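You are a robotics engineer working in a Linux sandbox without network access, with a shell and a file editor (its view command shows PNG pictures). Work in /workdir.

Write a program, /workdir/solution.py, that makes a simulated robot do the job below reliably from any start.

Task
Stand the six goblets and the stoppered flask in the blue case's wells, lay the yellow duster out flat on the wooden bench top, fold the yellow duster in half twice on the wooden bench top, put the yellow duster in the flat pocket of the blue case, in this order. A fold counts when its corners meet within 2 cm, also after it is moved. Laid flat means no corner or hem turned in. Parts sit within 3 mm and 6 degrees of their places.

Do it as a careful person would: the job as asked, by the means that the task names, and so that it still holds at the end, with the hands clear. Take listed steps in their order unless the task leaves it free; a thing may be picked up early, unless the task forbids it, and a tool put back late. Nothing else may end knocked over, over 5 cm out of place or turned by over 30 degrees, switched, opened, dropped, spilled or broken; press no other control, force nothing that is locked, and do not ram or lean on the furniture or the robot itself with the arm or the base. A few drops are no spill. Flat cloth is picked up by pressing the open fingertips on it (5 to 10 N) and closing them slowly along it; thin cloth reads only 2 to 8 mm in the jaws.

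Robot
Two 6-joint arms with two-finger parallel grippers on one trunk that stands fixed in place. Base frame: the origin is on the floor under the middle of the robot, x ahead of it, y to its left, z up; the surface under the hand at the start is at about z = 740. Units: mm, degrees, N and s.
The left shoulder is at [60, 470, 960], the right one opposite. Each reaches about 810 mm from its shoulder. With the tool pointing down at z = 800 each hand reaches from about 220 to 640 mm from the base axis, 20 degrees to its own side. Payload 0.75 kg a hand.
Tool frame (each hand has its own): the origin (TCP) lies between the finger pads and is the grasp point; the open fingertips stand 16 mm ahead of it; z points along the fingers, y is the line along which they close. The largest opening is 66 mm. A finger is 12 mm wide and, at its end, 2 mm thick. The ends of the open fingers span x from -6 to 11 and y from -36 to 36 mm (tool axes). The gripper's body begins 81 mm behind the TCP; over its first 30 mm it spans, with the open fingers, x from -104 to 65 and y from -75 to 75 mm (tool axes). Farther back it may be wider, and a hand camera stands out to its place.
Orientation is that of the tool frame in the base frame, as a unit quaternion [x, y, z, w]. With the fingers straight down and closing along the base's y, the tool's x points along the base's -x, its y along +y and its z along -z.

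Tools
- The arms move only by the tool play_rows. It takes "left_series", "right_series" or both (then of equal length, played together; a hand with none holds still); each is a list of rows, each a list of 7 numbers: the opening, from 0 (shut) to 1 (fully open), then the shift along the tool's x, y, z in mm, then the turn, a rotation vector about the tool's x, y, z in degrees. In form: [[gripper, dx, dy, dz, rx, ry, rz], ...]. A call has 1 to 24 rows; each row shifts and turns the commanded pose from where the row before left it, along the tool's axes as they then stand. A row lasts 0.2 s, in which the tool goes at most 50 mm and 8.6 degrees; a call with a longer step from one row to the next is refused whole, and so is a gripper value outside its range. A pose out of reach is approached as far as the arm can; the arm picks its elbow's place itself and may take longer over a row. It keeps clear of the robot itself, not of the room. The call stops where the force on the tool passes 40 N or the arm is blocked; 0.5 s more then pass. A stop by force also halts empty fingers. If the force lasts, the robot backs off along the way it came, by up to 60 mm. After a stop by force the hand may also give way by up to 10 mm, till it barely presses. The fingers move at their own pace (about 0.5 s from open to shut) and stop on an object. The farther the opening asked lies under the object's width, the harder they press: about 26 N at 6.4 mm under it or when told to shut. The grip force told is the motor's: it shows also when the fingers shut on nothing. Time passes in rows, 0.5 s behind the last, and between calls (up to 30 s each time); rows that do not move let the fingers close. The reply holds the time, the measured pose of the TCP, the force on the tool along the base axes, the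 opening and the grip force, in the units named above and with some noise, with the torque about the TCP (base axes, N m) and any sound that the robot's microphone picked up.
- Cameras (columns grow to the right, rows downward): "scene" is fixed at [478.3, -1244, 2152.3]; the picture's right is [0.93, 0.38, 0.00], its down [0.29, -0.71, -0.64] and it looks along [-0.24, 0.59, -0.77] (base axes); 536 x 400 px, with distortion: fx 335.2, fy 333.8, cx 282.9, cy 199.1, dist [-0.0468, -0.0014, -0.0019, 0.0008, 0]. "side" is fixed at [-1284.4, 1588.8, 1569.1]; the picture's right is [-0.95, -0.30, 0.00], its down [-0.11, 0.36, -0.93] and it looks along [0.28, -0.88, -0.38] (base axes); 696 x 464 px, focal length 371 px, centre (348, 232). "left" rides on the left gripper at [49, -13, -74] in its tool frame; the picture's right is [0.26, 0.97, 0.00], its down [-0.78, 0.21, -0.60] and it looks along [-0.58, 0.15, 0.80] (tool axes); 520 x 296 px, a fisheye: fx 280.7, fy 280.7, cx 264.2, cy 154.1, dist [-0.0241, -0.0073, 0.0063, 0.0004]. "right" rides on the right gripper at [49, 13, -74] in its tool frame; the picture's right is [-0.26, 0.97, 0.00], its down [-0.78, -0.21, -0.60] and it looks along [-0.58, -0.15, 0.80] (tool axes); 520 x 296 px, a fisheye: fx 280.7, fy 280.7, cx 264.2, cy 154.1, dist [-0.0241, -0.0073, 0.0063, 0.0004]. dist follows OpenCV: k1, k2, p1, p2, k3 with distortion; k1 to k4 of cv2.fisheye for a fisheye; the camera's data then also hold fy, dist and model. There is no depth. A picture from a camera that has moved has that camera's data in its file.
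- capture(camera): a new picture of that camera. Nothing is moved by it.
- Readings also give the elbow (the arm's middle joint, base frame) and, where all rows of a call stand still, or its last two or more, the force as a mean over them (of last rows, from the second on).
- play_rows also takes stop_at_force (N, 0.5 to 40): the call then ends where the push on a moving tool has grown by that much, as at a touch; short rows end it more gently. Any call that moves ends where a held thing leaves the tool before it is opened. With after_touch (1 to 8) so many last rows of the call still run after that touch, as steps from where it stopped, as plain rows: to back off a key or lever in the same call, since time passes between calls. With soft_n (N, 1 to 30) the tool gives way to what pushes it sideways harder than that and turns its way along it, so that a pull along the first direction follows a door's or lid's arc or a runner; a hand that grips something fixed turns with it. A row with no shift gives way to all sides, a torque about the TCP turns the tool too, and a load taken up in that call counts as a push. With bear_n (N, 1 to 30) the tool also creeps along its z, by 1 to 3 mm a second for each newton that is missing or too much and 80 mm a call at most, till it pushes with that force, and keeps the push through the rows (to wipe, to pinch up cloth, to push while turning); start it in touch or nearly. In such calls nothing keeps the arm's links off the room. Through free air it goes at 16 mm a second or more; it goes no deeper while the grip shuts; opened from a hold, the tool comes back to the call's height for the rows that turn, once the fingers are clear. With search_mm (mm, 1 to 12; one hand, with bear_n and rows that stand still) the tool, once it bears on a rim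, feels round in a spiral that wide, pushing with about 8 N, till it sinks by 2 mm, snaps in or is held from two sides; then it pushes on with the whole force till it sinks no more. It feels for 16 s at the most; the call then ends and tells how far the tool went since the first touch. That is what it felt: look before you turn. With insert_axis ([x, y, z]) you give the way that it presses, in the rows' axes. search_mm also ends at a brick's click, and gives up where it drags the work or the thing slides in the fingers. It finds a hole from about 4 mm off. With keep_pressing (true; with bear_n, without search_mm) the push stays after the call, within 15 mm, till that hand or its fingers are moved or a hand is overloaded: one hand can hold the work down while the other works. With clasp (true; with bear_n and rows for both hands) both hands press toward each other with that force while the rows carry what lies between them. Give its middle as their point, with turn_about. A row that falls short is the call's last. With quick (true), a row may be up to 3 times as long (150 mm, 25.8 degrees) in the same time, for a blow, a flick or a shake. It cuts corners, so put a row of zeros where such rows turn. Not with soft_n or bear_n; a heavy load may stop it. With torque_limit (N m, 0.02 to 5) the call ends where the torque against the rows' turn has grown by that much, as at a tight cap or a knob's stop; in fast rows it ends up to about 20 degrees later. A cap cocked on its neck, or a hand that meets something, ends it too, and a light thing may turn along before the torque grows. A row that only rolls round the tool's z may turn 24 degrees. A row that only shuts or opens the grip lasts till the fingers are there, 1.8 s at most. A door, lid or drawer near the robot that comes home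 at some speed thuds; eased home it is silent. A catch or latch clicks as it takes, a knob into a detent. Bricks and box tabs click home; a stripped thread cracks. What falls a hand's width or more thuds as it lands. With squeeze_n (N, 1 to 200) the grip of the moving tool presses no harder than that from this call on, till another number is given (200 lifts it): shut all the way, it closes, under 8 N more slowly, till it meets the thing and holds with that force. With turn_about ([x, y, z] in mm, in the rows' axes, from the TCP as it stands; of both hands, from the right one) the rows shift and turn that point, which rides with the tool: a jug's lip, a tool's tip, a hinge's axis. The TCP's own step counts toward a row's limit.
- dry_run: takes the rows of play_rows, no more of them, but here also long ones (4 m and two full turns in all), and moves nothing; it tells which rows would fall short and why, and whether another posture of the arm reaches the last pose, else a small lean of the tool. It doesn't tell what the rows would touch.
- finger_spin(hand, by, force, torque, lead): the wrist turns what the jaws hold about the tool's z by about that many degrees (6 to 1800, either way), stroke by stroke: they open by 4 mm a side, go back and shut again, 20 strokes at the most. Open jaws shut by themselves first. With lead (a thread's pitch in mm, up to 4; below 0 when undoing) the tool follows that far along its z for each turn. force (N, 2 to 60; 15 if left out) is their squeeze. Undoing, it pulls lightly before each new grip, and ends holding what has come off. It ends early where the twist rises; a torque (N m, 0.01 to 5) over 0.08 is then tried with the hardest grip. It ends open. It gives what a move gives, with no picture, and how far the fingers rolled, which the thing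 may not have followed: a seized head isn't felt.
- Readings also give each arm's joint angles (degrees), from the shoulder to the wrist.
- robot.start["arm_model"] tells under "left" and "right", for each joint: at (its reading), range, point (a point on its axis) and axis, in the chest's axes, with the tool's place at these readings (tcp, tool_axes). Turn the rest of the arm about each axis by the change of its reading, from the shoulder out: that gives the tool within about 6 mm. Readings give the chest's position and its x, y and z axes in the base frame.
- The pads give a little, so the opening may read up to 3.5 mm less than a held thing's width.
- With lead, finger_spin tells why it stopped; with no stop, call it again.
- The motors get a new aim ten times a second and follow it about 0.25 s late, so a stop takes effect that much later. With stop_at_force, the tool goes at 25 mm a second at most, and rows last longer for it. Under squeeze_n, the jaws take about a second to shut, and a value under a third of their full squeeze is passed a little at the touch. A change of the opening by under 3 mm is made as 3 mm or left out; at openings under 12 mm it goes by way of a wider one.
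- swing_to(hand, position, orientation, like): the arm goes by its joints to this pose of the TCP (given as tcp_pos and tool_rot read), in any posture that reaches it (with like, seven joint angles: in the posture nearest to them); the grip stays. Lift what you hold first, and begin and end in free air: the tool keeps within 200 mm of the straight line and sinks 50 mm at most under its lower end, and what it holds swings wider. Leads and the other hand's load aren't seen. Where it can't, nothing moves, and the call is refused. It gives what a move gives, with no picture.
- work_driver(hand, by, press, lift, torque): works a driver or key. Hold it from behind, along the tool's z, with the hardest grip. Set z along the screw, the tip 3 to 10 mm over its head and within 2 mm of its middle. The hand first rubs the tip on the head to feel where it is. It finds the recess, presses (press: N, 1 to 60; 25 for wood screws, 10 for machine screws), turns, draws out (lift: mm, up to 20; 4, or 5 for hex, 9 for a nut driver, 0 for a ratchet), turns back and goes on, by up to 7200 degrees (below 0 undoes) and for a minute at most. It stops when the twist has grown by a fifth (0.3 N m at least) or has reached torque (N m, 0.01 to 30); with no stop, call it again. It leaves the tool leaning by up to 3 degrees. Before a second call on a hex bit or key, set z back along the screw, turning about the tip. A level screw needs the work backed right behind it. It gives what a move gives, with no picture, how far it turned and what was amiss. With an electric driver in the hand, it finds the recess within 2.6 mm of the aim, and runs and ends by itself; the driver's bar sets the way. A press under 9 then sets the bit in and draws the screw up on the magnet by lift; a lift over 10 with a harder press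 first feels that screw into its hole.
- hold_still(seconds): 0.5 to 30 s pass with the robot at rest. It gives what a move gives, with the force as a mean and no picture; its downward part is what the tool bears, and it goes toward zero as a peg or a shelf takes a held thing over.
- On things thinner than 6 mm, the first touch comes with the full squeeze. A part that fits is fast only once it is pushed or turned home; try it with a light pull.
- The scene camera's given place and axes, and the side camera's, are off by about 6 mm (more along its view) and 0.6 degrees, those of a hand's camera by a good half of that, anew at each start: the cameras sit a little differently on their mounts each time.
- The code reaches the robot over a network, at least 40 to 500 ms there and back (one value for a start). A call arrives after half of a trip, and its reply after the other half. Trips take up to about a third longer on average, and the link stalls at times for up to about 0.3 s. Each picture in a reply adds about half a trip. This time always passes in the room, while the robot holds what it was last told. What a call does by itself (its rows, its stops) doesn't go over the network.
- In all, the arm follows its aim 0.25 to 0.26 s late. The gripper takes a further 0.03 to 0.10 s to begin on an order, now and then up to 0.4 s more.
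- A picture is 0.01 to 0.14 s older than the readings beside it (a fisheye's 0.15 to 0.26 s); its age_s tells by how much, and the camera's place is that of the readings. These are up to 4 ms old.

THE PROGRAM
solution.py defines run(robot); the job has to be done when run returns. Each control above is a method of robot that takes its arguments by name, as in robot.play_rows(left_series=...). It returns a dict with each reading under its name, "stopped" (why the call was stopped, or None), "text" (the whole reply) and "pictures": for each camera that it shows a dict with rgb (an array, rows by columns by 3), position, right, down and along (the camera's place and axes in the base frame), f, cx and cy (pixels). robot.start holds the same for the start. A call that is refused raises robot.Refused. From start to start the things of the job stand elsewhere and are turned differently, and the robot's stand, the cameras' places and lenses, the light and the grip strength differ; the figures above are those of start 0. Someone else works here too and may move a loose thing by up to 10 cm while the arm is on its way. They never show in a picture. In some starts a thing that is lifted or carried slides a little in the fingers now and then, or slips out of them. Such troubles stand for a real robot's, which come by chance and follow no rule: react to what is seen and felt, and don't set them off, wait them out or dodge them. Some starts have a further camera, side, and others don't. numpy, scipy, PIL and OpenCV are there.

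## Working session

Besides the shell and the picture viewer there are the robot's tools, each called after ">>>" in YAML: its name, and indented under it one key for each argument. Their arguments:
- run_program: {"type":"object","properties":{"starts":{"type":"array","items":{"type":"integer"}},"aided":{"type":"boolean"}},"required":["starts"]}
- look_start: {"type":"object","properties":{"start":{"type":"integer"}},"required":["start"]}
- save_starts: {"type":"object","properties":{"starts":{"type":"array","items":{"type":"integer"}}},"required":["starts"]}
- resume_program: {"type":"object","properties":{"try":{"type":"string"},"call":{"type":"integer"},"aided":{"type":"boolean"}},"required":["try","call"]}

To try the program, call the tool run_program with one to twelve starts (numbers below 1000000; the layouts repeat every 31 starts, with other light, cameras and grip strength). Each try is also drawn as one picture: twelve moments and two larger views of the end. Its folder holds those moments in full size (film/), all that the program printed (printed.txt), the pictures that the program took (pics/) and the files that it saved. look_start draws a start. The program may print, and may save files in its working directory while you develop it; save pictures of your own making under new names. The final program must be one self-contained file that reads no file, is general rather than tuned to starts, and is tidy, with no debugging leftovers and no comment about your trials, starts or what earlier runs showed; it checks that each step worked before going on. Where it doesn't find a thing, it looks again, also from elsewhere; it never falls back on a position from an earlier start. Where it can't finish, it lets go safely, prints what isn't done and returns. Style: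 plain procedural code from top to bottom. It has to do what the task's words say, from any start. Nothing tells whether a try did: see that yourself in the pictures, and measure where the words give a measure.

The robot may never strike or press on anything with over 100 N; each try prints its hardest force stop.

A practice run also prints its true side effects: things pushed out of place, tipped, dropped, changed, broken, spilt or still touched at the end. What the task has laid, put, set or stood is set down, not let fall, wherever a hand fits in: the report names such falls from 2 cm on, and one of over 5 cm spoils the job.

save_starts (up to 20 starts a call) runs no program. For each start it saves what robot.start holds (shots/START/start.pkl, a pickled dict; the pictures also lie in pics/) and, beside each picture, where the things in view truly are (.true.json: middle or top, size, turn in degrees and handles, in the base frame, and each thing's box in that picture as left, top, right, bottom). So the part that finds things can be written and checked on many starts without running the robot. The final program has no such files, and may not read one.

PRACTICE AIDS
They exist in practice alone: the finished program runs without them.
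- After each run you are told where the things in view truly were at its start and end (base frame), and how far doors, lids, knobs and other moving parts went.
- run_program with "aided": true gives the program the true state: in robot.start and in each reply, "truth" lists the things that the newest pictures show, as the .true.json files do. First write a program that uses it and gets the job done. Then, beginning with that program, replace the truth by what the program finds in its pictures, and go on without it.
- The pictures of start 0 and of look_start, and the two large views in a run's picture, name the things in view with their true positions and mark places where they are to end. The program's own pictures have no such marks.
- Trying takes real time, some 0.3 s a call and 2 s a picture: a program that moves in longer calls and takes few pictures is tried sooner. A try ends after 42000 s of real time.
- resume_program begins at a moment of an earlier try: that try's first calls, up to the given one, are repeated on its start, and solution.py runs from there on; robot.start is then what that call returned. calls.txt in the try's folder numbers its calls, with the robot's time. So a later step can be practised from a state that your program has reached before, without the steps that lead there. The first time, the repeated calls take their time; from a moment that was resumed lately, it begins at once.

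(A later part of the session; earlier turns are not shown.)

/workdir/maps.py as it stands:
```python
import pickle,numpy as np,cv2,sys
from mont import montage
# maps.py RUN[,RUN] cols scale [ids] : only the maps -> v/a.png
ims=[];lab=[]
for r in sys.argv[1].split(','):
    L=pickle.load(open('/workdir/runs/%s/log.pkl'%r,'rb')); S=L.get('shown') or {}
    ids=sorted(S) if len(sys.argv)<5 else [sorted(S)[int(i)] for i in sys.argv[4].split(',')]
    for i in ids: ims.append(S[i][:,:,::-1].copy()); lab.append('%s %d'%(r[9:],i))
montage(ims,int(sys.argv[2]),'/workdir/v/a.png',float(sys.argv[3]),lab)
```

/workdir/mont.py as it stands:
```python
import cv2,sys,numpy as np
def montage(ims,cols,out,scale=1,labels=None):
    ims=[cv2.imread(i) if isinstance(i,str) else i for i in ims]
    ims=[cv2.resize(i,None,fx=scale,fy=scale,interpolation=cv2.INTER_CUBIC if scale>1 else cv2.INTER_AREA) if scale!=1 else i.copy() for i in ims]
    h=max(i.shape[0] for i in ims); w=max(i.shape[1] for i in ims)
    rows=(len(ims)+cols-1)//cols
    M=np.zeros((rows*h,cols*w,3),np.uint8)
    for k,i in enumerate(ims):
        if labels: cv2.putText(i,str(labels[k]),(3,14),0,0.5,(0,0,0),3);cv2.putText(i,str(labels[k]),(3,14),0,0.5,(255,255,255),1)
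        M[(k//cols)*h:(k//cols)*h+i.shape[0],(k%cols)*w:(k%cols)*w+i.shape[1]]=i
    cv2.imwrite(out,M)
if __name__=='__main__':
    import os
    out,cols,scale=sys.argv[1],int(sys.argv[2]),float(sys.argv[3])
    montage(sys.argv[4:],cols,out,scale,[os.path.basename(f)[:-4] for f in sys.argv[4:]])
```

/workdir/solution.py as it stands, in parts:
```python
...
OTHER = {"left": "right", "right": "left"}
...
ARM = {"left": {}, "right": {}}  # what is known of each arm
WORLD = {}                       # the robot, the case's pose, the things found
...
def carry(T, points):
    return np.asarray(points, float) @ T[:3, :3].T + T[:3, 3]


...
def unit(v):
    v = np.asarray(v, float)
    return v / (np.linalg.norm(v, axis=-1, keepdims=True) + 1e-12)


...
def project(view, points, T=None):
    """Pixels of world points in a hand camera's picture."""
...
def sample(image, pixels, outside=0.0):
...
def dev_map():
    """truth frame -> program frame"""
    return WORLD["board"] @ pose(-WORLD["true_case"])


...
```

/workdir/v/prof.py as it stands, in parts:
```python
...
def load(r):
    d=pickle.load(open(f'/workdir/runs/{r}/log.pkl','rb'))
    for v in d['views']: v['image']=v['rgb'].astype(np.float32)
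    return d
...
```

View /workdir/v/a.png

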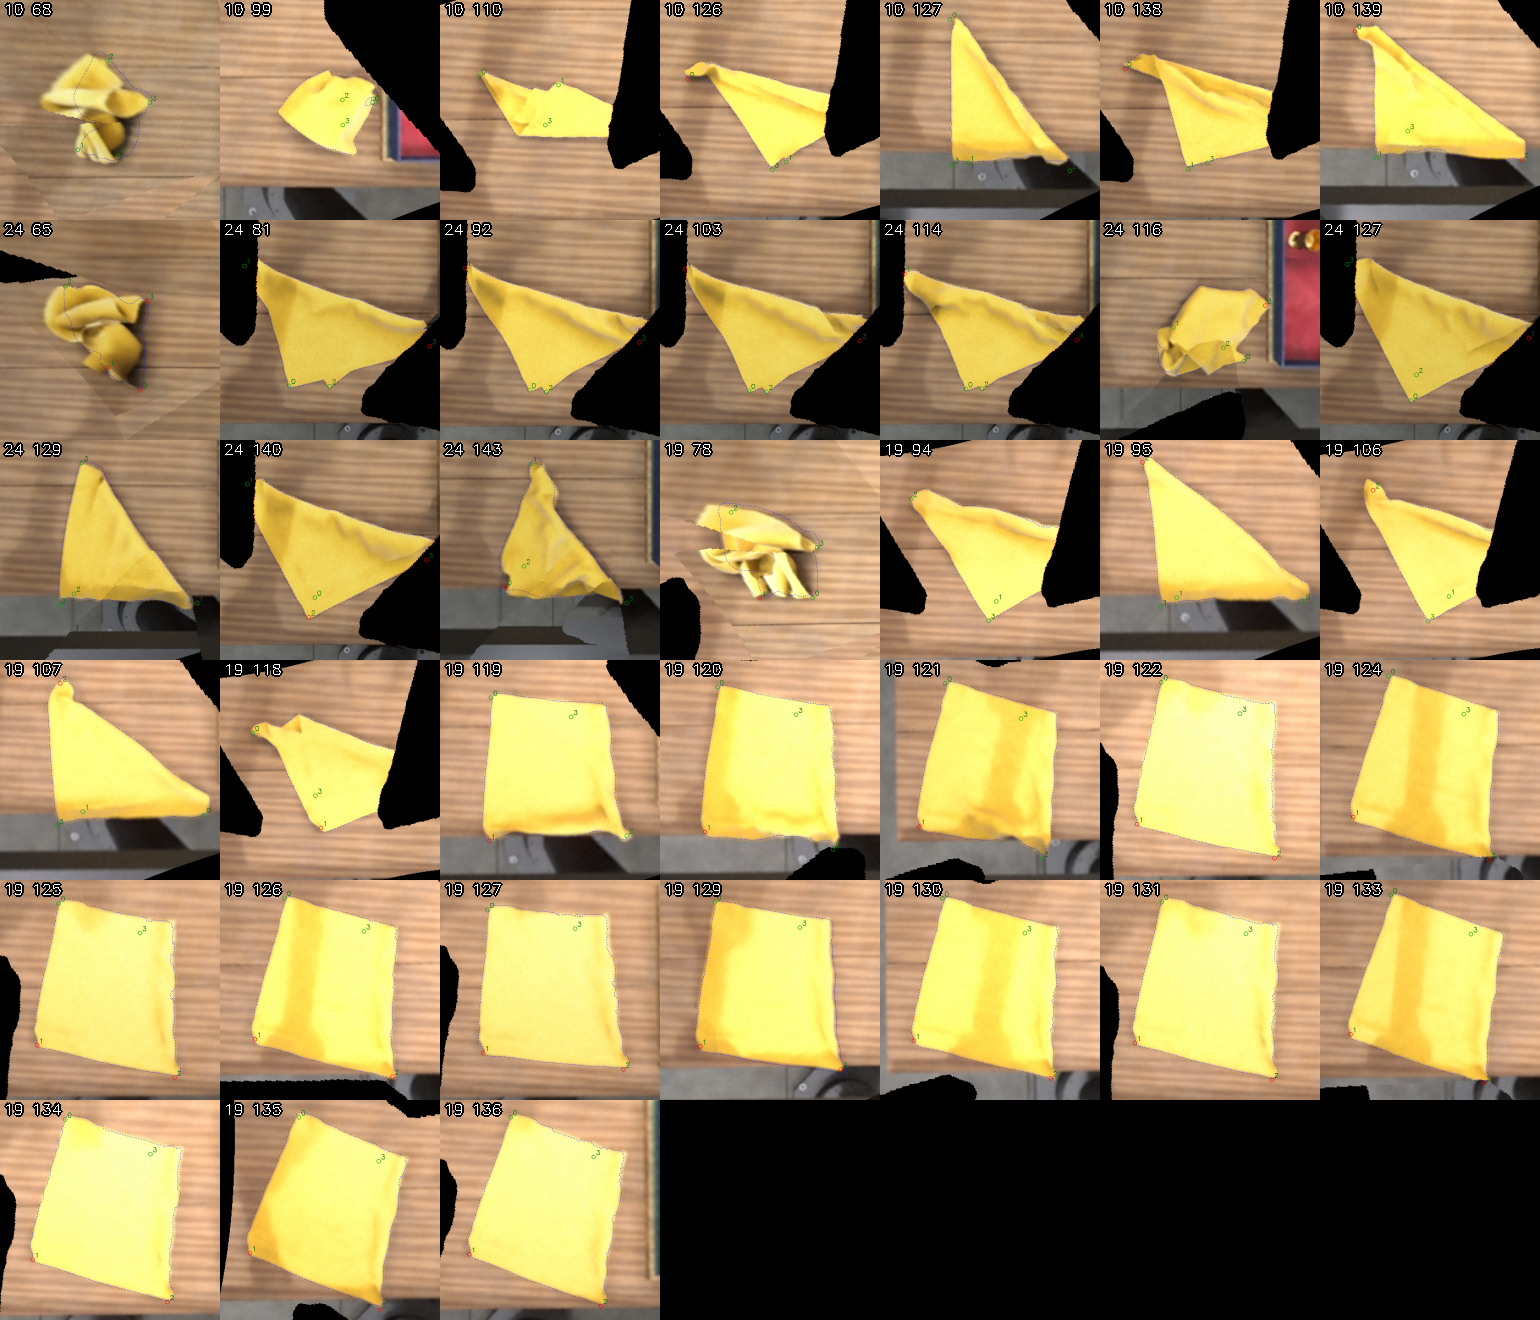

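```bash
cd /workdir
python3 maps.py 079_start13,079_start14 9 0.42 && cp v/a.png v/b.png && python3 maps.py 079_start4,079_start2 10 0.38; python3 -c "
from PIL import Image; print(Image.open('/workdir/v/a.png').size, Image.open('/workdir/v/b.png').size)"
```

```text
(1520, 1064) (1512, 840)
```

View /workdir/v/b.png

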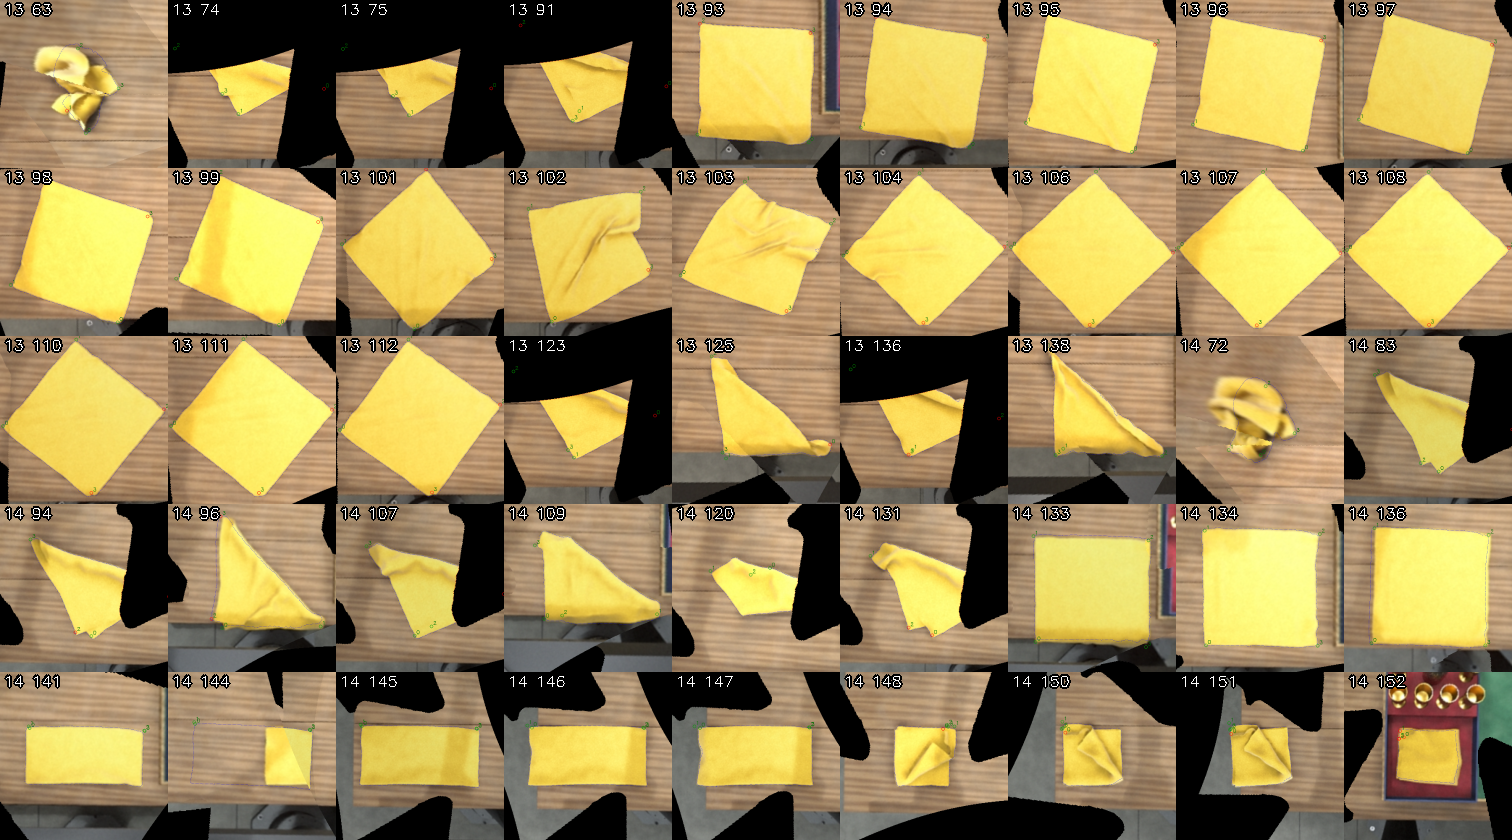

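View /workdir/v/a.png

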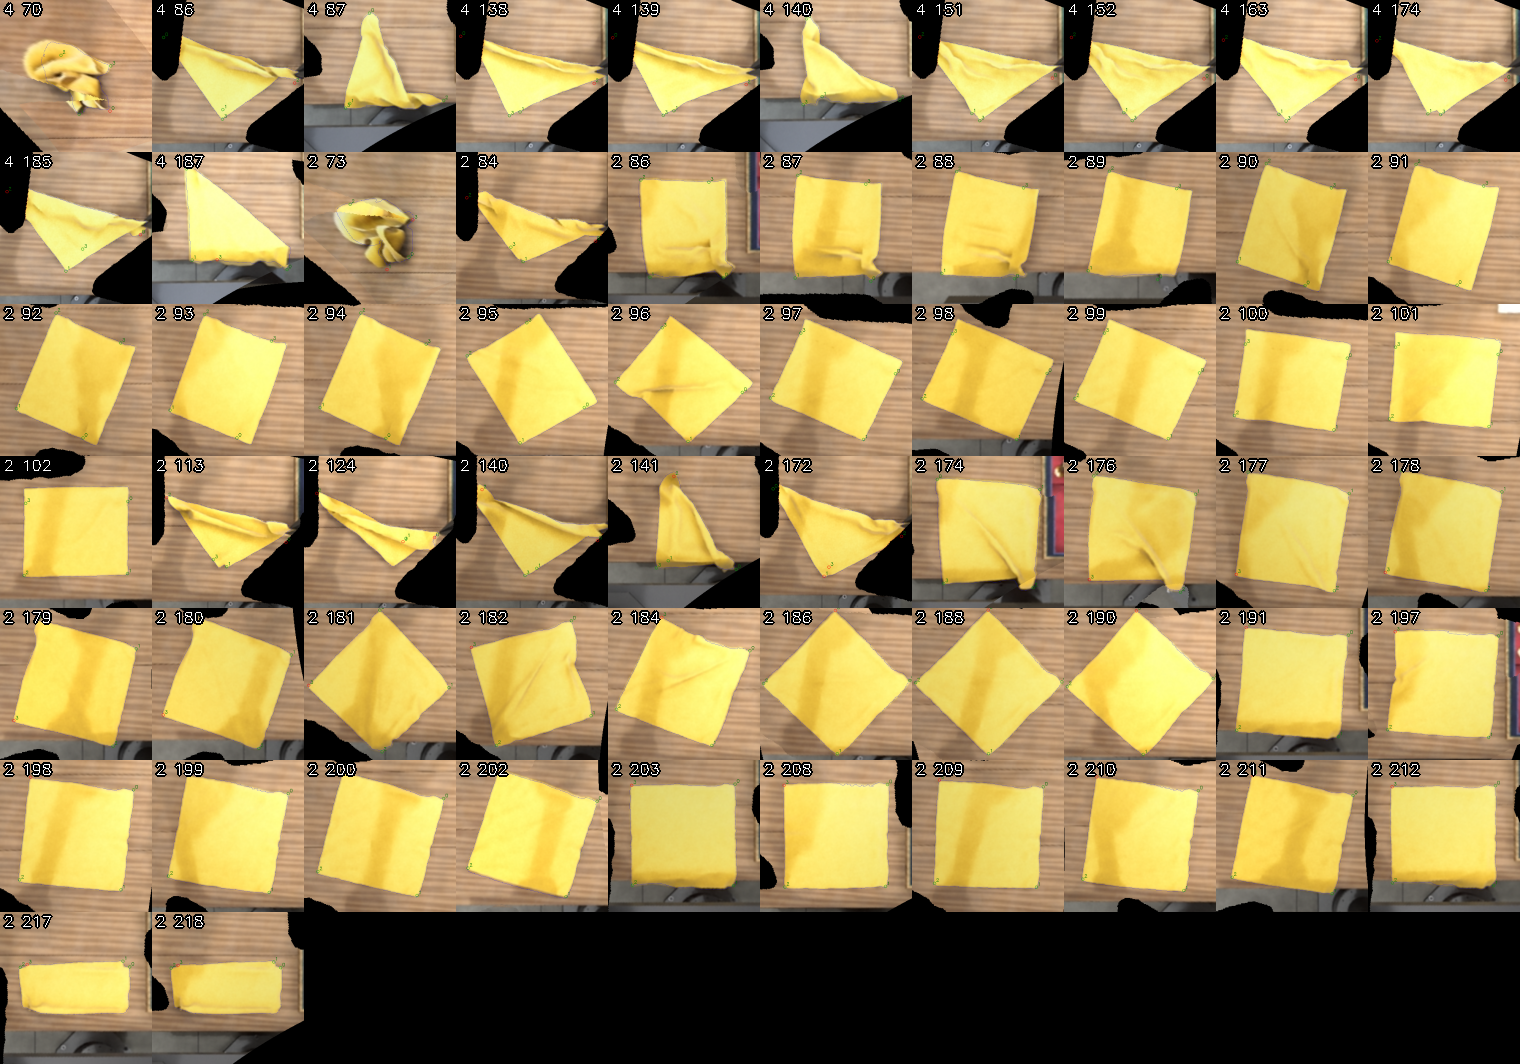

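```bash
cd /workdir && for r in runs/079_start19 runs/079_start2 runs/079_start13 runs/079_start14 runs/075* runs/077* runs/078* runs/072* runs/071* runs/061*; do echo == $r; grep -A3 " hung " $r/log.txt | grep " hung \|flat?\|map view" | sed 's/\.0\b//g; s/, /,/g; s/ {}//; s/dents.*//; s/sides \[[0-9,]*\]$//; s/  */ /g' | cut -c1-140 | grep -v "flat?"; done; which gcc cc g++ clang tcc; python3 -c "import numba" 
```

```text
== runs/079_start19
[343 644s] hung open 0.16 top 1092 corners [[343,29,1071],[336,263,1075],[319,303,851],[312,290,1070]] 
[352 665s] map view 95 n 1 area 41995 open 0.55
[421 816s] hung open 0.17 top 1092 corners [[335,19,1082],[338,232,1075],[346,277,850],[304,267,1069]] 
[429 837s] map view 107 n 1 area 43076 open 0.55
[499 988s] hung open 0.11 top 1091 corners [[346,304,843],[318,291,1087],[339,38,1054],[396,130,874]] 
[507 1008s] map view 119 n 1 area 58201 open 0.71
== runs/079_start2
[296 542s] hung open 0.13 top 1099 corners [[331,121,1067],[328,336,1087],[366,356,847],[361,210,863]] 
[308 574s] map view 86 n 2 area 56556 open 0.71
[634 1262s] hung open 0.13 top 1106 corners [[334,111,1100],[338,330,1058],[385,317,866],[315,359,1062]] 
[643 1285s] map view 141 n 1 area 29319 open 0.37
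[767 1527s] hung open 0.11 top 1100 corners [[319,366,832],[310,120,837],[335,105,1088],[335,347,1093]] 
[779 1557s] map view 174 n 2 area 70326 open 0.9
== runs/079_start13
[365 686s] hung open 0.08 top 1094 corners [[337,7,1080],[343,277,1093],[352,300,831],[336,43,825]] 
[376 708s] map view 93 n 2 area 74419 open 0.96
[603 1210s] hung open 0.12 top 1096 corners [[340,33,1089],[314,258,1075],[348,302,860],[327,258,1072]] 
[615 1242s] map view 125 n 2 area 32887 open 0.44
[685 1386s] hung open 0.15 top 1089 corners [[367,294,851],[336,249,1080],[337,15,1081],[319,266,1088]] 
[697 1418s] map view 138 n 2 area 33474 open 0.47
== runs/079_start14
[363 802s] hung open 0.14 top 1092 corners [[340,282,1092],[337,68,1077],[381,297,1085],[349,309,834]] 
[375 837s] map view 96 n 2 area 36096 open 0.47
[443 997s] hung open 0.18 top 1097 corners [[318,300,1072],[341,61,1090],[339,259,1068],[325,304,844]] 
[454 1026s] map view 109 n 2 area 39158 open 0.49
[578 1323s] hung open 0.1 top 1089 corners [[327,319,1065],[334,345,839],[320,83,821],[348,64,1059]] 
[589 1351s] map view 133 n 2 area 68601 open 0.9
== runs/075_start1
[272 464s] hung open 0.11 top 1096 corners [[336,75,1065],[330,85,867],[335,348,843],[315,335,1058]] 
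[283 487s] map view 77 n 2 area 66331 open 0.83
== runs/075_start20
[273 472s] hung open 0.13 top 1091 corners [[360,67,859],[330,78,1067],[306,321,1091],[351,330,825]] 
[283 495s] map view 76 n 2 area 72705 open 0.95
[464 874s] hung open 0.16 top 1088 corners [[333,81,1067],[350,103,862],[347,351,844],[307,336,1061]] 
[475 898s] map view 106 n 2 area 68361 open 0.87
== runs/075_start22
[305 602s] hung open 0.17 top 1088 corners [[339,16,1076],[322,235,1042],[295,234,860],[343,60,837]] 
[317 636s] map view 90 n 2 area 55448 open 0.73
== runs/077_start22
== runs/078_start20
== runs/072_start3
== runs/071_start3
[417 883s] hung open 0.13 top 1094 corners [[329,375,1068],[364,356,837],[320,114,871],[334,113,1081]] 
[428 913s] map view 19 n 2 area 70507 open 0.9
== runs/061_start13
[102 203s] hung open 0.17 top 1094 corners [[320,253,1063],[331,18,1078],[305,249,1075],[350,288,883]] 
[114 231s] map view 24 n 2 area 32561 open 0.4
[183 373s] hung open 0.16 top 1088 corners [[324,286,1034],[339,280,867],[338,96,821],[339,29,1084]] 
[195 401s] map view 37 n 2 area 65662 open 0.86
== runs/061_start3
[102 231s] hung open 0.12 top 1096 corners [[362,400,887],[345,146,892],[333,119,1092],[348,374,1040]] 
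[113 261s] map view 25 n 2 area 56947 open 0.73
[237 575s] hung open 0.15 top 1092 corners [[336,124,1089],[321,359,1050],[374,374,867],[317,351,1017]] 
[248 605s] map view 45 n 2 area 31868 open 0.42which: no gcc in (/usr/local/sbin:/usr/local/bin:/usr/sbin:/usr/bin:/sbin:/bin)
which: no cc in (/usr/local/sbin:/usr/local/bin:/usr/sbin:/usr/bin:/sbin:/bin)
which: no g++ in (/usr/local/sbin:/usr/local/bin:/usr/sbin:/usr/bin:/sbin:/bin)
which: no clang in (/usr/local/sbin:/usr/local/bin:/usr/sbin:/usr/bin:/sbin:/bin)
which: no tcc in (/usr/local/sbin:/usr/local/bin:/usr/sbin:/usr/bin:/sbin:/bin)
Traceback (most recent call last):
  File "<string>", line 1, in <module>
    import numba
ModuleNotFoundError: No module named 'numba'
```

```bash
cd /workdir && cat src/d_cloth_see.py
```

```text
# ---------------------------------------------------------------- seeing the duster

MAP_ORIGIN = np.array([130.0, -260.0])
MAP_SHAPE = (690, 1060)


def yellowness(view):
    """Over 1 where a pixel shows the duster, about 0 on the bench."""
    r, g, b = np.moveaxis(cv2.GaussianBlur(view["image"], (0, 0), 0.7) + 6, -1, 0)
    hue = np.log(g / b) - 0.9 * np.log(r / g)
    wood = (np.abs(hue - 0.08) < 0.17) & (r > 1.1 * g) & (g > 1.1 * b) & (g > 60) & (r < 255)
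    base, redness = (np.median(hue[wood]), np.median((r / g)[wood])) if wood.sum() > 500 else (0.06, 1.22)
    unclipped = np.where(r > 255, np.maximum(r, np.minimum(g, 240) * redness), r)
    score = (np.log(g / b) - 0.9 * np.log(unclipped / g) - base) / 0.2
    score = np.maximum(score, np.where(b < 0.96 * g, (g - 238) / 15, 0))
    return np.where((r > 0.95 * g) & (g > 35), np.minimum(score, 2), 0).astype(np.float32)


def yellowness_on_bench(view):
    """As yellowness, but also where glare makes the duster pale."""
    r, g, b = np.moveaxis(cv2.GaussianBlur(view["image"], (0, 0), 0.7), -1, 0)
    pale = np.clip(1 + (1.035 - r / (g + 1)) / 0.05, 0, 2) * (g > 200) * (r > 0.95 * g) * (b < 0.9 * g)
    return np.maximum(yellowness(view), pale).astype(np.float32)


def map_points(cells):
    return np.asarray(cells, float) + MAP_ORIGIN


def bench_map(view, z=BENCH + 1, slant=1.5):
    """The picture's yellowness on a 1 mm map of the level z; nan where it does not show."""
    x, y = MAP_ORIGIN
    grid = level_grid(x, x + MAP_SHAPE[0], y, y + MAP_SHAPE[1], z, 1.0)
    pixels = project(view, grid)
    score = np.where(ARM[view["hand"]]["fingers"], np.nan, yellowness_on_bench(view))
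    flat = sample(score, pixels, np.nan)
    eye = view["T"][:3, 3]
    flat[np.hypot(grid[..., 0] - eye[0], grid[..., 1] - eye[1]) > slant * (eye[2] - z)] = np.nan
    return flat


def largest_patch(mask):
    """The largest joined part of a mask, with its holes filled."""
    contours, _ = cv2.findContours(mask.astype(np.uint8), cv2.RETR_EXTERNAL, cv2.CHAIN_APPROX_NONE)
    patch = np.zeros(mask.shape, np.uint8)
    if contours:
        cv2.drawContours(patch, [max(contours, key=cv2.contourArea)], -1, 1, -1)
    return patch > 0


def outline_of(patch):
    """Points 1 mm apart round a patch of the map, anticlockwise."""
    contour = max(cv2.findContours(patch.astype(np.uint8), cv2.RETR_EXTERNAL, cv2.CHAIN_APPROX_NONE)[0], key=len)
    points = gaussian_filter1d(map_points(contour[:, 0, ::-1]), 1.0, axis=0, mode="wrap")
    if np.sum(points[:, 0] * np.roll(points[:, 1], -1) - points[:, 1] * np.roll(points[:, 0], -1)) < 0:
        points = points[::-1]
    points = np.vstack([points, points[:1]])
    run = np.r_[0, np.cumsum(np.linalg.norm(np.diff(points, axis=0), axis=1))]
    return np.stack([np.interp(np.arange(0, run[-1], 1.0), run, column) for column in points.T], 1)


def cross2(a, b):
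    return a[..., 0] * b[..., 1] - a[..., 1] * b[..., 0]


def fit_line(points):
    """A point on the line through points, and its direction."""
    return points.mean(0), np.linalg.svd(points - points.mean(0), full_matrices=False)[2][0]


def shape_from(flat):
    """The duster as a map shows it, or None."""
    patch = largest_patch(cv2.morphologyEx((np.nan_to_num(flat) > 1).astype(np.uint8), cv2.MORPH_OPEN, disk(1)))
    if patch.sum() < 1500:
        return None
    outline = outline_of(patch)
    cells = np.rint(outline - MAP_ORIGIN).astype(int)
    doubtful = grown(np.isnan(flat) & ~patch, 3)[cells[:, 0], cells[:, 1]]
    return dict(patch=patch, outline=outline, doubtful=doubtful, area=float(patch.sum()),
                middle=map_points(np.argwhere(patch).mean(0)))


def depth_in(shape, spot):
    """How far inside the duster's outline a spot lies."""
    return cv2.pointPolygonTest(shape["outline"].astype(np.float32), (float(spot[0]), float(spot[1])), True)


def frame_of(shape):
    """The four-sided figure that fits the duster's outline: its corners, anticlockwise from the near right."""
    points = shape["outline"][~shape["doubtful"] & (shape["outline"][:, 0] > BENCH_EDGE + 6)]
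    corners = cv2.boxPoints(cv2.minAreaRect(shape["outline"].astype(np.float32))).astype(float)
    corners = corners[np.argsort([(heading(c - corners.mean(0)) + 180) % 360 for c in corners])]
    for reach in (22, 10, 5):
        lines = []
        for a, b in zip(corners, np.roll(corners, -1, 0)):
            along = (points - a) @ (b - a) / length(b - a) ** 2
            near = points[(along > 0.1) & (along < 0.9) & (np.abs(cross2(unit(b - a), points - a)) < reach)]
            lines.append(fit_line(near) if len(near) > 0.3 * length(b - a) else (a, unit(b - a)))
        corners = np.array([p + u * cross2(q - p, v) / cross2(u, v) for (p, u), (q, v) in zip(lines[-1:] + lines, lines)])
    return corners


def box_round(spot, size):
    """Points along the sides of a square."""
    steps = np.linspace(-size / 2, size / 2, 7)
    return np.array([(x, y) for x in steps for y in steps if size / 2 in (abs(x), abs(y))]) + np.asarray(spot)[:2]


def overhead(points, twist):
    """The pose from which the left camera shows most of these places of the bench, as much from above as it can."""
    arm, points = ARM["left"], np.c_[points, np.full(len(points), BENCH)]
    free = cv2.distanceTransform(np.pad(~arm["fingers"], 1).astype(np.uint8), cv2.DIST_L2, 3)[1:-1, 1:-1]
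    middle, plans = (points.min(0) + points.max(0)) / 2, []
    for distance, slant, lean, swing in product(range(280, 581, 60), (24, 34, 44), (0, 10, 20, 30), range(-twist, twist + 1, 45)):
        R = aimed(bearing("left", middle), lean) @ turn(2, swing) @ turn(1, slant)
        sight = R @ turn(2, -15) @ turn(1, -slant) @ UP
        T = pose(middle - distance * sight - R @ arm["mount"][:3, 3], R)
        shown = np.minimum(sample(free, project(arm["lens"], points, T @ arm["mount"])), 8).mean() / 8
        plans.append((distance / 60 + lean / 6 + abs(swing) / 90 - 100 * shown, T))
    for _, T in sorted(plans, key=lambda plan: plan[0]):
        if (reachable("left", T) and length((T[:3, 3] - shoulder("left"))[:2]) > 215
                and clearance("left", T, FULL) > 30 and hands_apart("left", T) > 60):
            return T
    raise Trouble("the left camera cannot be brought over the duster")


def glance(points, twist=135):
    """A map from one picture of these places."""
    go("left", overhead(points, twist), grip=FULL, rest=2)
    return bench_map(snap("left"))


def survey(points):
    """Map the duster, which is expected within these places; from one picture if that can show all of its outline."""
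    maps = []
    for count in range(4):
        maps.append(glance(points))
        maps.sort(key=lambda flat: -np.sum(flat > 1))
        flat, shape = maps[0], shape_from(maps[0])
        for other in maps[1:] if shape is not None and shape["doubtful"].sum() > 5 else ():
            flat = np.where(np.isnan(flat), other, flat)
            shape = shape_from(flat)
        if shape is None or shape["doubtful"].sum() < 6:
            break
        hidden = shape["outline"][shape["doubtful"]]
        if count == 0:
            points = shape["outline"] + (25 + 25 * shape["doubtful"][:, None]) * unit(shape["outline"] - shape["middle"])
            points = points[::20]
        else:
            points = box_round(hidden[np.argsort(np.linalg.norm(hidden - hidden[0], axis=1))[len(hidden) // 3]], 220)
    dev_shape(shape, flat)  #DEV
    return shape


def low_points(view, top):
    """Where the outline of the duster hanging from `top` points down: the camera's place, the ray there, and one along either side."""
    fingers = ARM[view["hand"]]["fingers"]
    axis = project(view, top - np.arange(60, 420, 20)[:, None] * UP)
    near = cv2.polylines(np.zeros(fingers.shape, np.uint8), [axis.astype(np.int32)], False, 1, 290) > 0
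    cloth = largest_patch((yellowness(view) > 0.9) & near & ~fingers)
    if cloth.sum() < 300:
        return []
    pixels = max(cv2.findContours(cloth.astype(np.uint8), cv2.RETR_EXTERNAL, cv2.CHAIN_APPROX_NONE)[0], key=len)[:, 0]
    hidden = grown(np.pad(fingers | ~near, 1, constant_values=True), 4)[pixels[:, 1] + 1, pixels[:, 0] + 1]
    sights = rays(view, gaussian_filter1d(pixels.astype(float), 1.0, axis=0, mode="wrap"))
    inward = unit(np.roll(sights, 10, 0) - sights) + unit(np.roll(sights, -10, 0) - sights)
    pointed = inward[:, 2] * np.linalg.norm(inward, axis=1)
    lows = np.flatnonzero((pointed == maximum_filter1d(pointed, 25, mode="wrap")) & (pointed > 0.25) & ~hidden)
    return [np.array([view["T"][:3, 3], *sights[np.array([k, k - 26, k + 26]) % len(sights)]])
            for k in lows[np.argsort(sights[lows, 2])][:4]]


def meeting_point(lows):
    squares = [np.eye(3) - np.outer(low[1], low[1]) for low in lows]
    return np.linalg.solve(sum(squares), sum(square @ low[0] for square, low in zip(squares, lows)))


def hems_at(lows):
    """The directions of the two hems that meet in a corner, from its outline in several pictures."""
    fits = []
    for swaps in product((0, 1), repeat=len(lows) - 1):
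        hems, misfit = [], 0
        for side in (0, 1):
            edges = [(low[1], low[2 + (side ^ swap)]) for low, swap in zip(lows, (0, *swaps))]
            _, sizes, axes = np.linalg.svd([unit(np.cross(*edge)) for edge in edges])
            hems.append(axes[2] * np.sign(axes[2] @ sum(b - a for a, b in edges)))
            misfit += sizes[2]
        fits.append((misfit + 0.15 * abs(hems[0] @ hems[1]), hems))
    return min(fits, key=lambda fit: fit[0])[1]


def lowest_corner(hand, top, height, drop):
    """Look from five sides at the duster hanging from `top`: its lowest corner, at least `drop` lower, and the hems there."""
    aim, seen, corners = np.r_[top[:2], height + 30], [], []
    for swing in (30, 10, -10, -30, -50):
        poses = [viewing_pose(hand, aim - lower * UP, bearing(hand, top) + SIDE[hand] * swing, tilt, 280)
                 for lower in (0, 30, 60, 120) for tilt in sorted(range(24, 79, 3), key=lambda t: abs(t - 54))]
        go(hand, first_reachable(hand, poses), grip=FULL, rest=3)
        seen.append(low_points(snap(hand), top))
        if seen[-1]:
            eye, ray = seen[-1][0][:2]
            aim[2] = np.clip(eye[2] + ray[2] * length((top - eye)[:2]), height - 70, height + 70) + 30
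    for i, j in combinations(range(5), 2):
        for pair in product(seen[i], seen[j]) if j - i > 1 else ():
            spot = meeting_point(pair)
            misses = [[length(np.cross(spot - low[0], low[1])) for low in lows] for lows in seen]
            agreeing = [lows[int(np.argmin(miss))] for lows, miss in zip(seen, misses) if min(miss, default=9) < 3.5]
            if len(agreeing) > 2 and length((spot - top)[:2]) < 140 and top[2] - spot[2] > drop:
                corners.append((meeting_point(agreeing), agreeing))
    if not corners:
        return None
    tip, agreeing = min(corners, key=lambda corner: corner[0][2] - 6 * len(corner[1]))
    hems = hems_at(agreeing); c = dev_now(); k = None if c is None else np.linalg.norm(c - tip, axis=1).argmin()  #DEV
    dev_print("lowest", hand, tip.round(), "views", len(agreeing), "hang", round(top[2] - tip[2]), "angle", round(np.degrees(np.arccos(hems[0] @ hems[1]))), "" if c is None else ("c%d" % k, "err", (tip - c[k]).round(), "others", (np.sort(c[:, 2]) - tip[2]).round()))  #DEV
    return tip, hems_at(agreeing)
```

```bash
cd /workdir && cat up.py && grep -h "lowest left" runs/079_start*/log.txt | cut -c1-140 | head -50; grep -n "^def " src/a_core.py src/b_see.py src/c_room.py | cut -d: -f3- | tr '\n' ' '
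```

```text
import pickle,numpy as np,cv2,sys
from mont import montage
# up.py RUN cols scale [ids] : views turned upright (+ maps) -> v/a.png
L=pickle.load(open('/workdir/runs/%s/log.pkl'%sys.argv[1],'rb')); V=L['views']; S=L.get('shown') or {}
if len(sys.argv)>4: V=[V[int(i)] for i in sys.argv[4].split(',')]
ims=[];lab=[]
for v in V:
    ims.append(v['rgb'][::-1,::-1,::-1].copy()); lab.append(str(v['id'])+v['hand'][0]+' c%d'%v['call'])
    if v['id'] in S: ims.append(cv2.resize(S[v['id']][:,:,::-1],(296,296),interpolation=cv2.INTER_AREA)); lab.append('map')
montage(ims,int(sys.argv[2]),'/workdir/v/a.png',float(sys.argv[3]),lab)
[294 554s] lowest left [ 396.  113. 1142.] views 5 hang 228 angle 81 ('c3', 'err', array([ 21.,  90., -32.]), 'others', array([ 32.,  43., 2
[312 593s] lowest left [ 396.  108. 1134.] views 5 hang 235 angle 101 ('c3', 'err', array([ 33.,  82., -31.]), 'others', array([ 31.,  33., 
[372 731s] lowest left [ 391.   64. 1042.] views 5 hang 329 angle 77 ('c0', 'err', array([-0.,  1.,  3.]), 'others', array([ -3., 119., 135.
[405 803s] lowest left [ 422.  106. 1045.] views 5 hang 327 angle 64 ('c0', 'err', array([-2.,  1.,  4.]), 'others', array([ -4., 112., 129.
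[516 1044s] lowest left [ 397.   61. 1046.] views 5 hang 324 angle 112 ('c0', 'err', array([1., 1., 3.]), 'others', array([ -3., 117., 134.,
[245 428s] lowest left [ 411.   49. 1035.] views 3 hang 333 angle 92 ('c2', 'err', array([ 1., -4., -1.]), 'others', array([  1., 122., 124.
[302 546s] lowest left [ 411.   53. 1036.] views 3 hang 333 angle 103 ('c2', 'err', array([ 7., -7., -3.]), 'others', array([  3., 124., 129
[574 1137s] lowest left [ 319.   72. 1017.] views 4 hang 351 angle 114 ('c2', 'err', array([-1.,  1.,  0.]), 'others', array([ -0., 103., 12
[656 1317s] lowest left [ 387.  145. 1043.] views 5 hang 323 angle 100 ('c0', 'err', array([-0., -1., -1.]), 'others', array([  1., 110., 12
[271 570s] lowest left [ 386.  116. 1041.] views 3 hang 326 angle 88 ('c3', 'err', array([-1., -1.,  2.]), 'others', array([ -2.,  89., 127.
[314 678s] lowest left [ 399.  116. 1043.] views 3 hang 326 angle 89 ('c3', 'err', array([-1., -3.,  4.]), 'others', array([ -4.,  90., 128.
[415 922s] lowest left [ 403.   89. 1047.] views 3 hang 324 angle 89 ('c3', 'err', array([-0., -0.,  3.]), 'others', array([ -3.,  94., 125.
[495 1117s] lowest left [ 341.   95. 1044.] views 4 hang 326 angle 107 ('c1', 'err', array([-3., -9.,  0.]), 'others', array([ -0., 105., 13
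[527 1191s] lowest left [ 373.  122. 1046.] views 5 hang 324 angle 106 ('c1', 'err', array([-1., -3.,  2.]), 'others', array([ -2.,  99., 12
[296 533s] lowest left [ 329.  101. 1043.] views 3 hang 323 angle 95 ('c2', 'err', array([ 1., -1., -2.]), 'others', array([  2., 101., 124.
[314 571s] lowest left [ 346.  126. 1030.] views 4 hang 337 angle 96 ('c2', 'err', array([-1.,  3., -1.]), 'others', array([  1.,  95., 115.
[392 742s] lowest left [ 443.  109. 1052.] views 3 hang 318 angle 72 ('c2', 'err', array([ 1., -7., -2.]), 'others', array([  2.,  85., 123.
[470 919s] lowest left [ 407.   70. 1040.] views 3 hang 329 angle 69 ('c0', 'err', array([ 2., -0.,  1.]), 'others', array([ -1., 104., 130.
[268 474s] lowest left [ 350.   39. 1050.] views 4 hang 318 angle 93 ('c2', 'err', array([-5.,  4.,  4.]), 'others', array([ -4., 103., 115.
[487 962s] lowest left [ 423.  101. 1073.] views 4 hang 296 angle 103 ('c2', 'err', array([-1., -4.,  4.]), 'others', array([ -4.,  86., 107
[520 1029s] lowest left [ 439.   77. 1083.] views 5 hang 296 angle 105 ('c2', 'err', array([-1.,  0.,  3.]), 'others', array([ -3.,  88., 11
[573 1135s] lowest left [ 407.  160. 1062.] views 4 hang 308 angle 128 ('c2', 'err', array([-1.,  0.,  0.]), 'others', array([ -0.,  97., 12
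[718 1415s] lowest left [ 391.   81. 1091.] views 4 hang 281 angle 83 ('c0', 'err', array([-2.,  0.,  1.]), 'others', array([ -1., 124., 144
[258 497s] lowest left [ 423.   96. 1043.] views 3 hang 328 angle 98 ('c1', 'err', array([-1.,  2.,  4.]), 'others', array([ -4.,  77., 129.
[291 569s] lowest left [ 432.   91. 1048.] views 5 hang 324 angle 90 ('c1', 'err', array([ 2., -1.,  2.]), 'others', array([ -2.,  78., 140.
[345 686s] lowest left [ 426.  106. 1057.] views 4 hang 312 angle 90 ('c1', 'err', array([ 2., -0.,  4.]), 'others', array([ -4.,  89., 119.
[398 801s] lowest left [ 415.  115. 1052.] views 4 hang 317 angle 109 ('c1', 'err', array([1., 0., 7.]), 'others', array([ -7.,  87., 116., 
[494 1015s] lowest left [ 401.  132. 1051.] views 3 hang 319 angle 110 ('c3', 'err', array([-1., -1.,  5.]), 'others', array([ -5.,  81., 11
[579 1220s] lowest left [ 425.  108. 1059.] views 3 hang 312 angle 111 ('c1', 'err', array([-3., -6.,  3.]), 'others', array([ -3.,  87., 11
[275 516s] lowest left [ 347.  117. 1035.] views 4 hang 339 angle 109 ('c0', 'err', array([-0.,  4.,  3.]), 'others', array([ -3.,  95., 125
[390 763s] lowest left [ 353.   38. 1188.] views 3 hang 179 angle 57 ('c0', 'err', array([ 4., 24.,  3.]), 'others', array([ -3., 147., 162.
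[466 906s] lowest left [ 439.   95. 1050.] views 4 hang 321 angle 53 ('c0', 'err', array([-3.,  3.,  6.]), 'others', array([ -6.,  97., 125.
[556 1101s] lowest left [ 449.   60. 1064.] views 5 hang 307 angle 53 ('c2', 'err', array([-0.,  2.,  5.]), 'others', array([ -5., 102., 112
[608 1208s] lowest left [ 456.   76. 1061.] views 5 hang 308 angle 52 ('c2', 'err', array([ 1., -1.,  5.]), 'others', array([ -5., 103., 114
[662 1327s] lowest left [ 432.  148. 1061.] views 5 hang 302 angle 77 ('c2', 'err', array([1., 0., 2.]), 'others', array([ -2., 110., 124., 
[716 1445s] lowest left [ 427.   60. 1065.] views 4 hang 303 angle 47 ('c2', 'err', array([ 4., -2.,  2.]), 'others', array([ -2., 114., 134
def turn(axis, angle): def spin(vector): def spin_of(R): def pose(position, R=None): def inverse(T): def carry(T, points): def shifted(T, shift): def nudged(T, x): def gap(A, B): def unit(v): def length(v): def heading(v): def toward(angle): def wrapped(angle): def aimed(yaw, tilt=0.0): def shoulder(hand): def bearing(hand, point): def chain(hand, q): def joints_for(hand, T, near): def gravity_load(hand, q): def joint_errors(hand, q, errors): def base_error(hand, errors): def true_tool(hand, q): def true_joints(hand, T, near): def reachable(hand, T): def first_reachable(hand, poses): def raised(hand, T, height): def mount(hand): def tool(hand): def camera_model(hand, q): def fit_errors(hand): def read_pose(reply, hand): def take_readings(reply): def wake_up(robot): def lag_scale(hand, q): def rows_between(A, B, grip): def still_rows(hand, n): def line(A, B, speed=30.0, n=None): def joint_path(hand, poses, q=None): def commands_for(hand, path): def play(series, **options): def follow(paths, rest=0, grips=None, **options): def trace(hand, poses, **options): def move(hand, T, speed=30.0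, grip=None, **options): def anchor(hand): def joint_line(hand, goal, q=None): def go(hand, T, grip=None, **options): def set_grip(hand, width, **options): def told_camera(picture): def project(view, points, T=None): def rays(view, pixels): def sample(image, pixels, outside=0.0): def level_grid(x0, x1, y0, y1, z, step): def chroma(colour): def disk(radius): def grown(mask, radius): def finger_mask(views): def snap(hand): def case_edges(eye, board): def edge_normals(view, T, points, tangents, normals): def profiles(image, at, n, offsets): def best_steps(slope, merit, offsets): def inside(view, pixels, margin=3): def find_case_edges(view, T, reach): def pixel_slopes(view, T, points, n): def track_case(view, guess, doubt): def match_case(view): def fix_view(view, guess=None): def follow_case(view, spread): def refind_case(view): def viewing_pose(hand, target, yaw, tilt, distance): def park(hand): def recentre(hand): def calibrate(hand): def box_shell(low, high, step=9.0): def gripper_body(hand): def finger_points(width): def box_distance(points, low, high): def rod_distance(points, a, b, radius): def case_distance(points): def clearance(hand, T, width, rods=None): def hands_apart(hand, T): 
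```

```bash
cd /workdir && cat > v/hang.py <<'E'
import pickle,numpy as np,cv2,sys,re
sys.path.insert(0,'/workdir')
from mont import montage
import solution as S
def groups(run, hand='left'):
    L=pickle.load(open('/workdir/runs/%s/log.pkl'%run,'rb')); V=L['views']
    for h in S.ARM: S.ARM[h].update(L['arm'][h])
    S.WORLD.update(L['world'])
    out=[]
    for line in open('/workdir/runs/%s/log.txt'%run):
        m=re.match(r'\[(\d+) .*lowest %s \[(.*?)\] views \d hang (\d+)'%hand,line)
        if m and int(m[3])>275:
            n=int(m[1]); tip=np.array(m[2].split(),float)
            vs=[v for v in V if v['hand']==hand and v['call']<=n][-5:]
            for v in vs: v['image']=v['rgb'].astype(np.float32)
            t=[t for t in next(c for c in L['calls'] if c[0]==n)[4] if t['name']=='yellow duster']
            corners=S.carry(S.dev_map(),t[0]['own_corners']) if t else None
            out.append(dict(n=n,tip=tip,views=vs,corners=corners,top=S.carry(vs[0]['tools'][S.OTHER[hand]],S.FINGERTIP)))
    return out
def facing(v,tip,k=1.0):
    eye=v['T'][:3,3]; f=S.unit((tip-eye)*[1,1,0]); r=np.cross(f,S.UP)
    u,z=np.meshgrid(np.arange(-110,110,1/k),np.arange(190,-20,-1/k))
    G=tip+u[...,None]*r+z[...,None]*S.UP
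    return S.sample(v['image'],S.project(v,G)).astype(np.uint8),(eye,f,r)
if __name__=='__main__':
    ims=[];lab=[]
    for run in sys.argv[1:]:
        run,idx=run.split(':'); G=groups('079_start'+run)
        for i in idx.split(','):
            g=G[int(i)]
            for v in g['views']:
                im,(eye,f,r)=facing(v,g['tip']); im=im.copy()
                if g['corners'] is not None:
                    for c in g['corners']:
                        d=c-eye; p=eye+d*((g['tip']-eye)@f)/(d@f)-g['tip']; cv2.circle(im,(int(p@r+110),int(190-p[2])),3,(255,0,0),1)
                ims.append(im[:,:,::-1].copy()); lab.append('%s.%s'%(run,i))
    montage(ims,10,'/workdir/v/a.png',0.7,lab)
E
python3 v/hang.py 10:0,2 13:0,2 14:0,3 19:0,3 2:0,2 24:0,4 4:0,2
```

```text
(no output)
```

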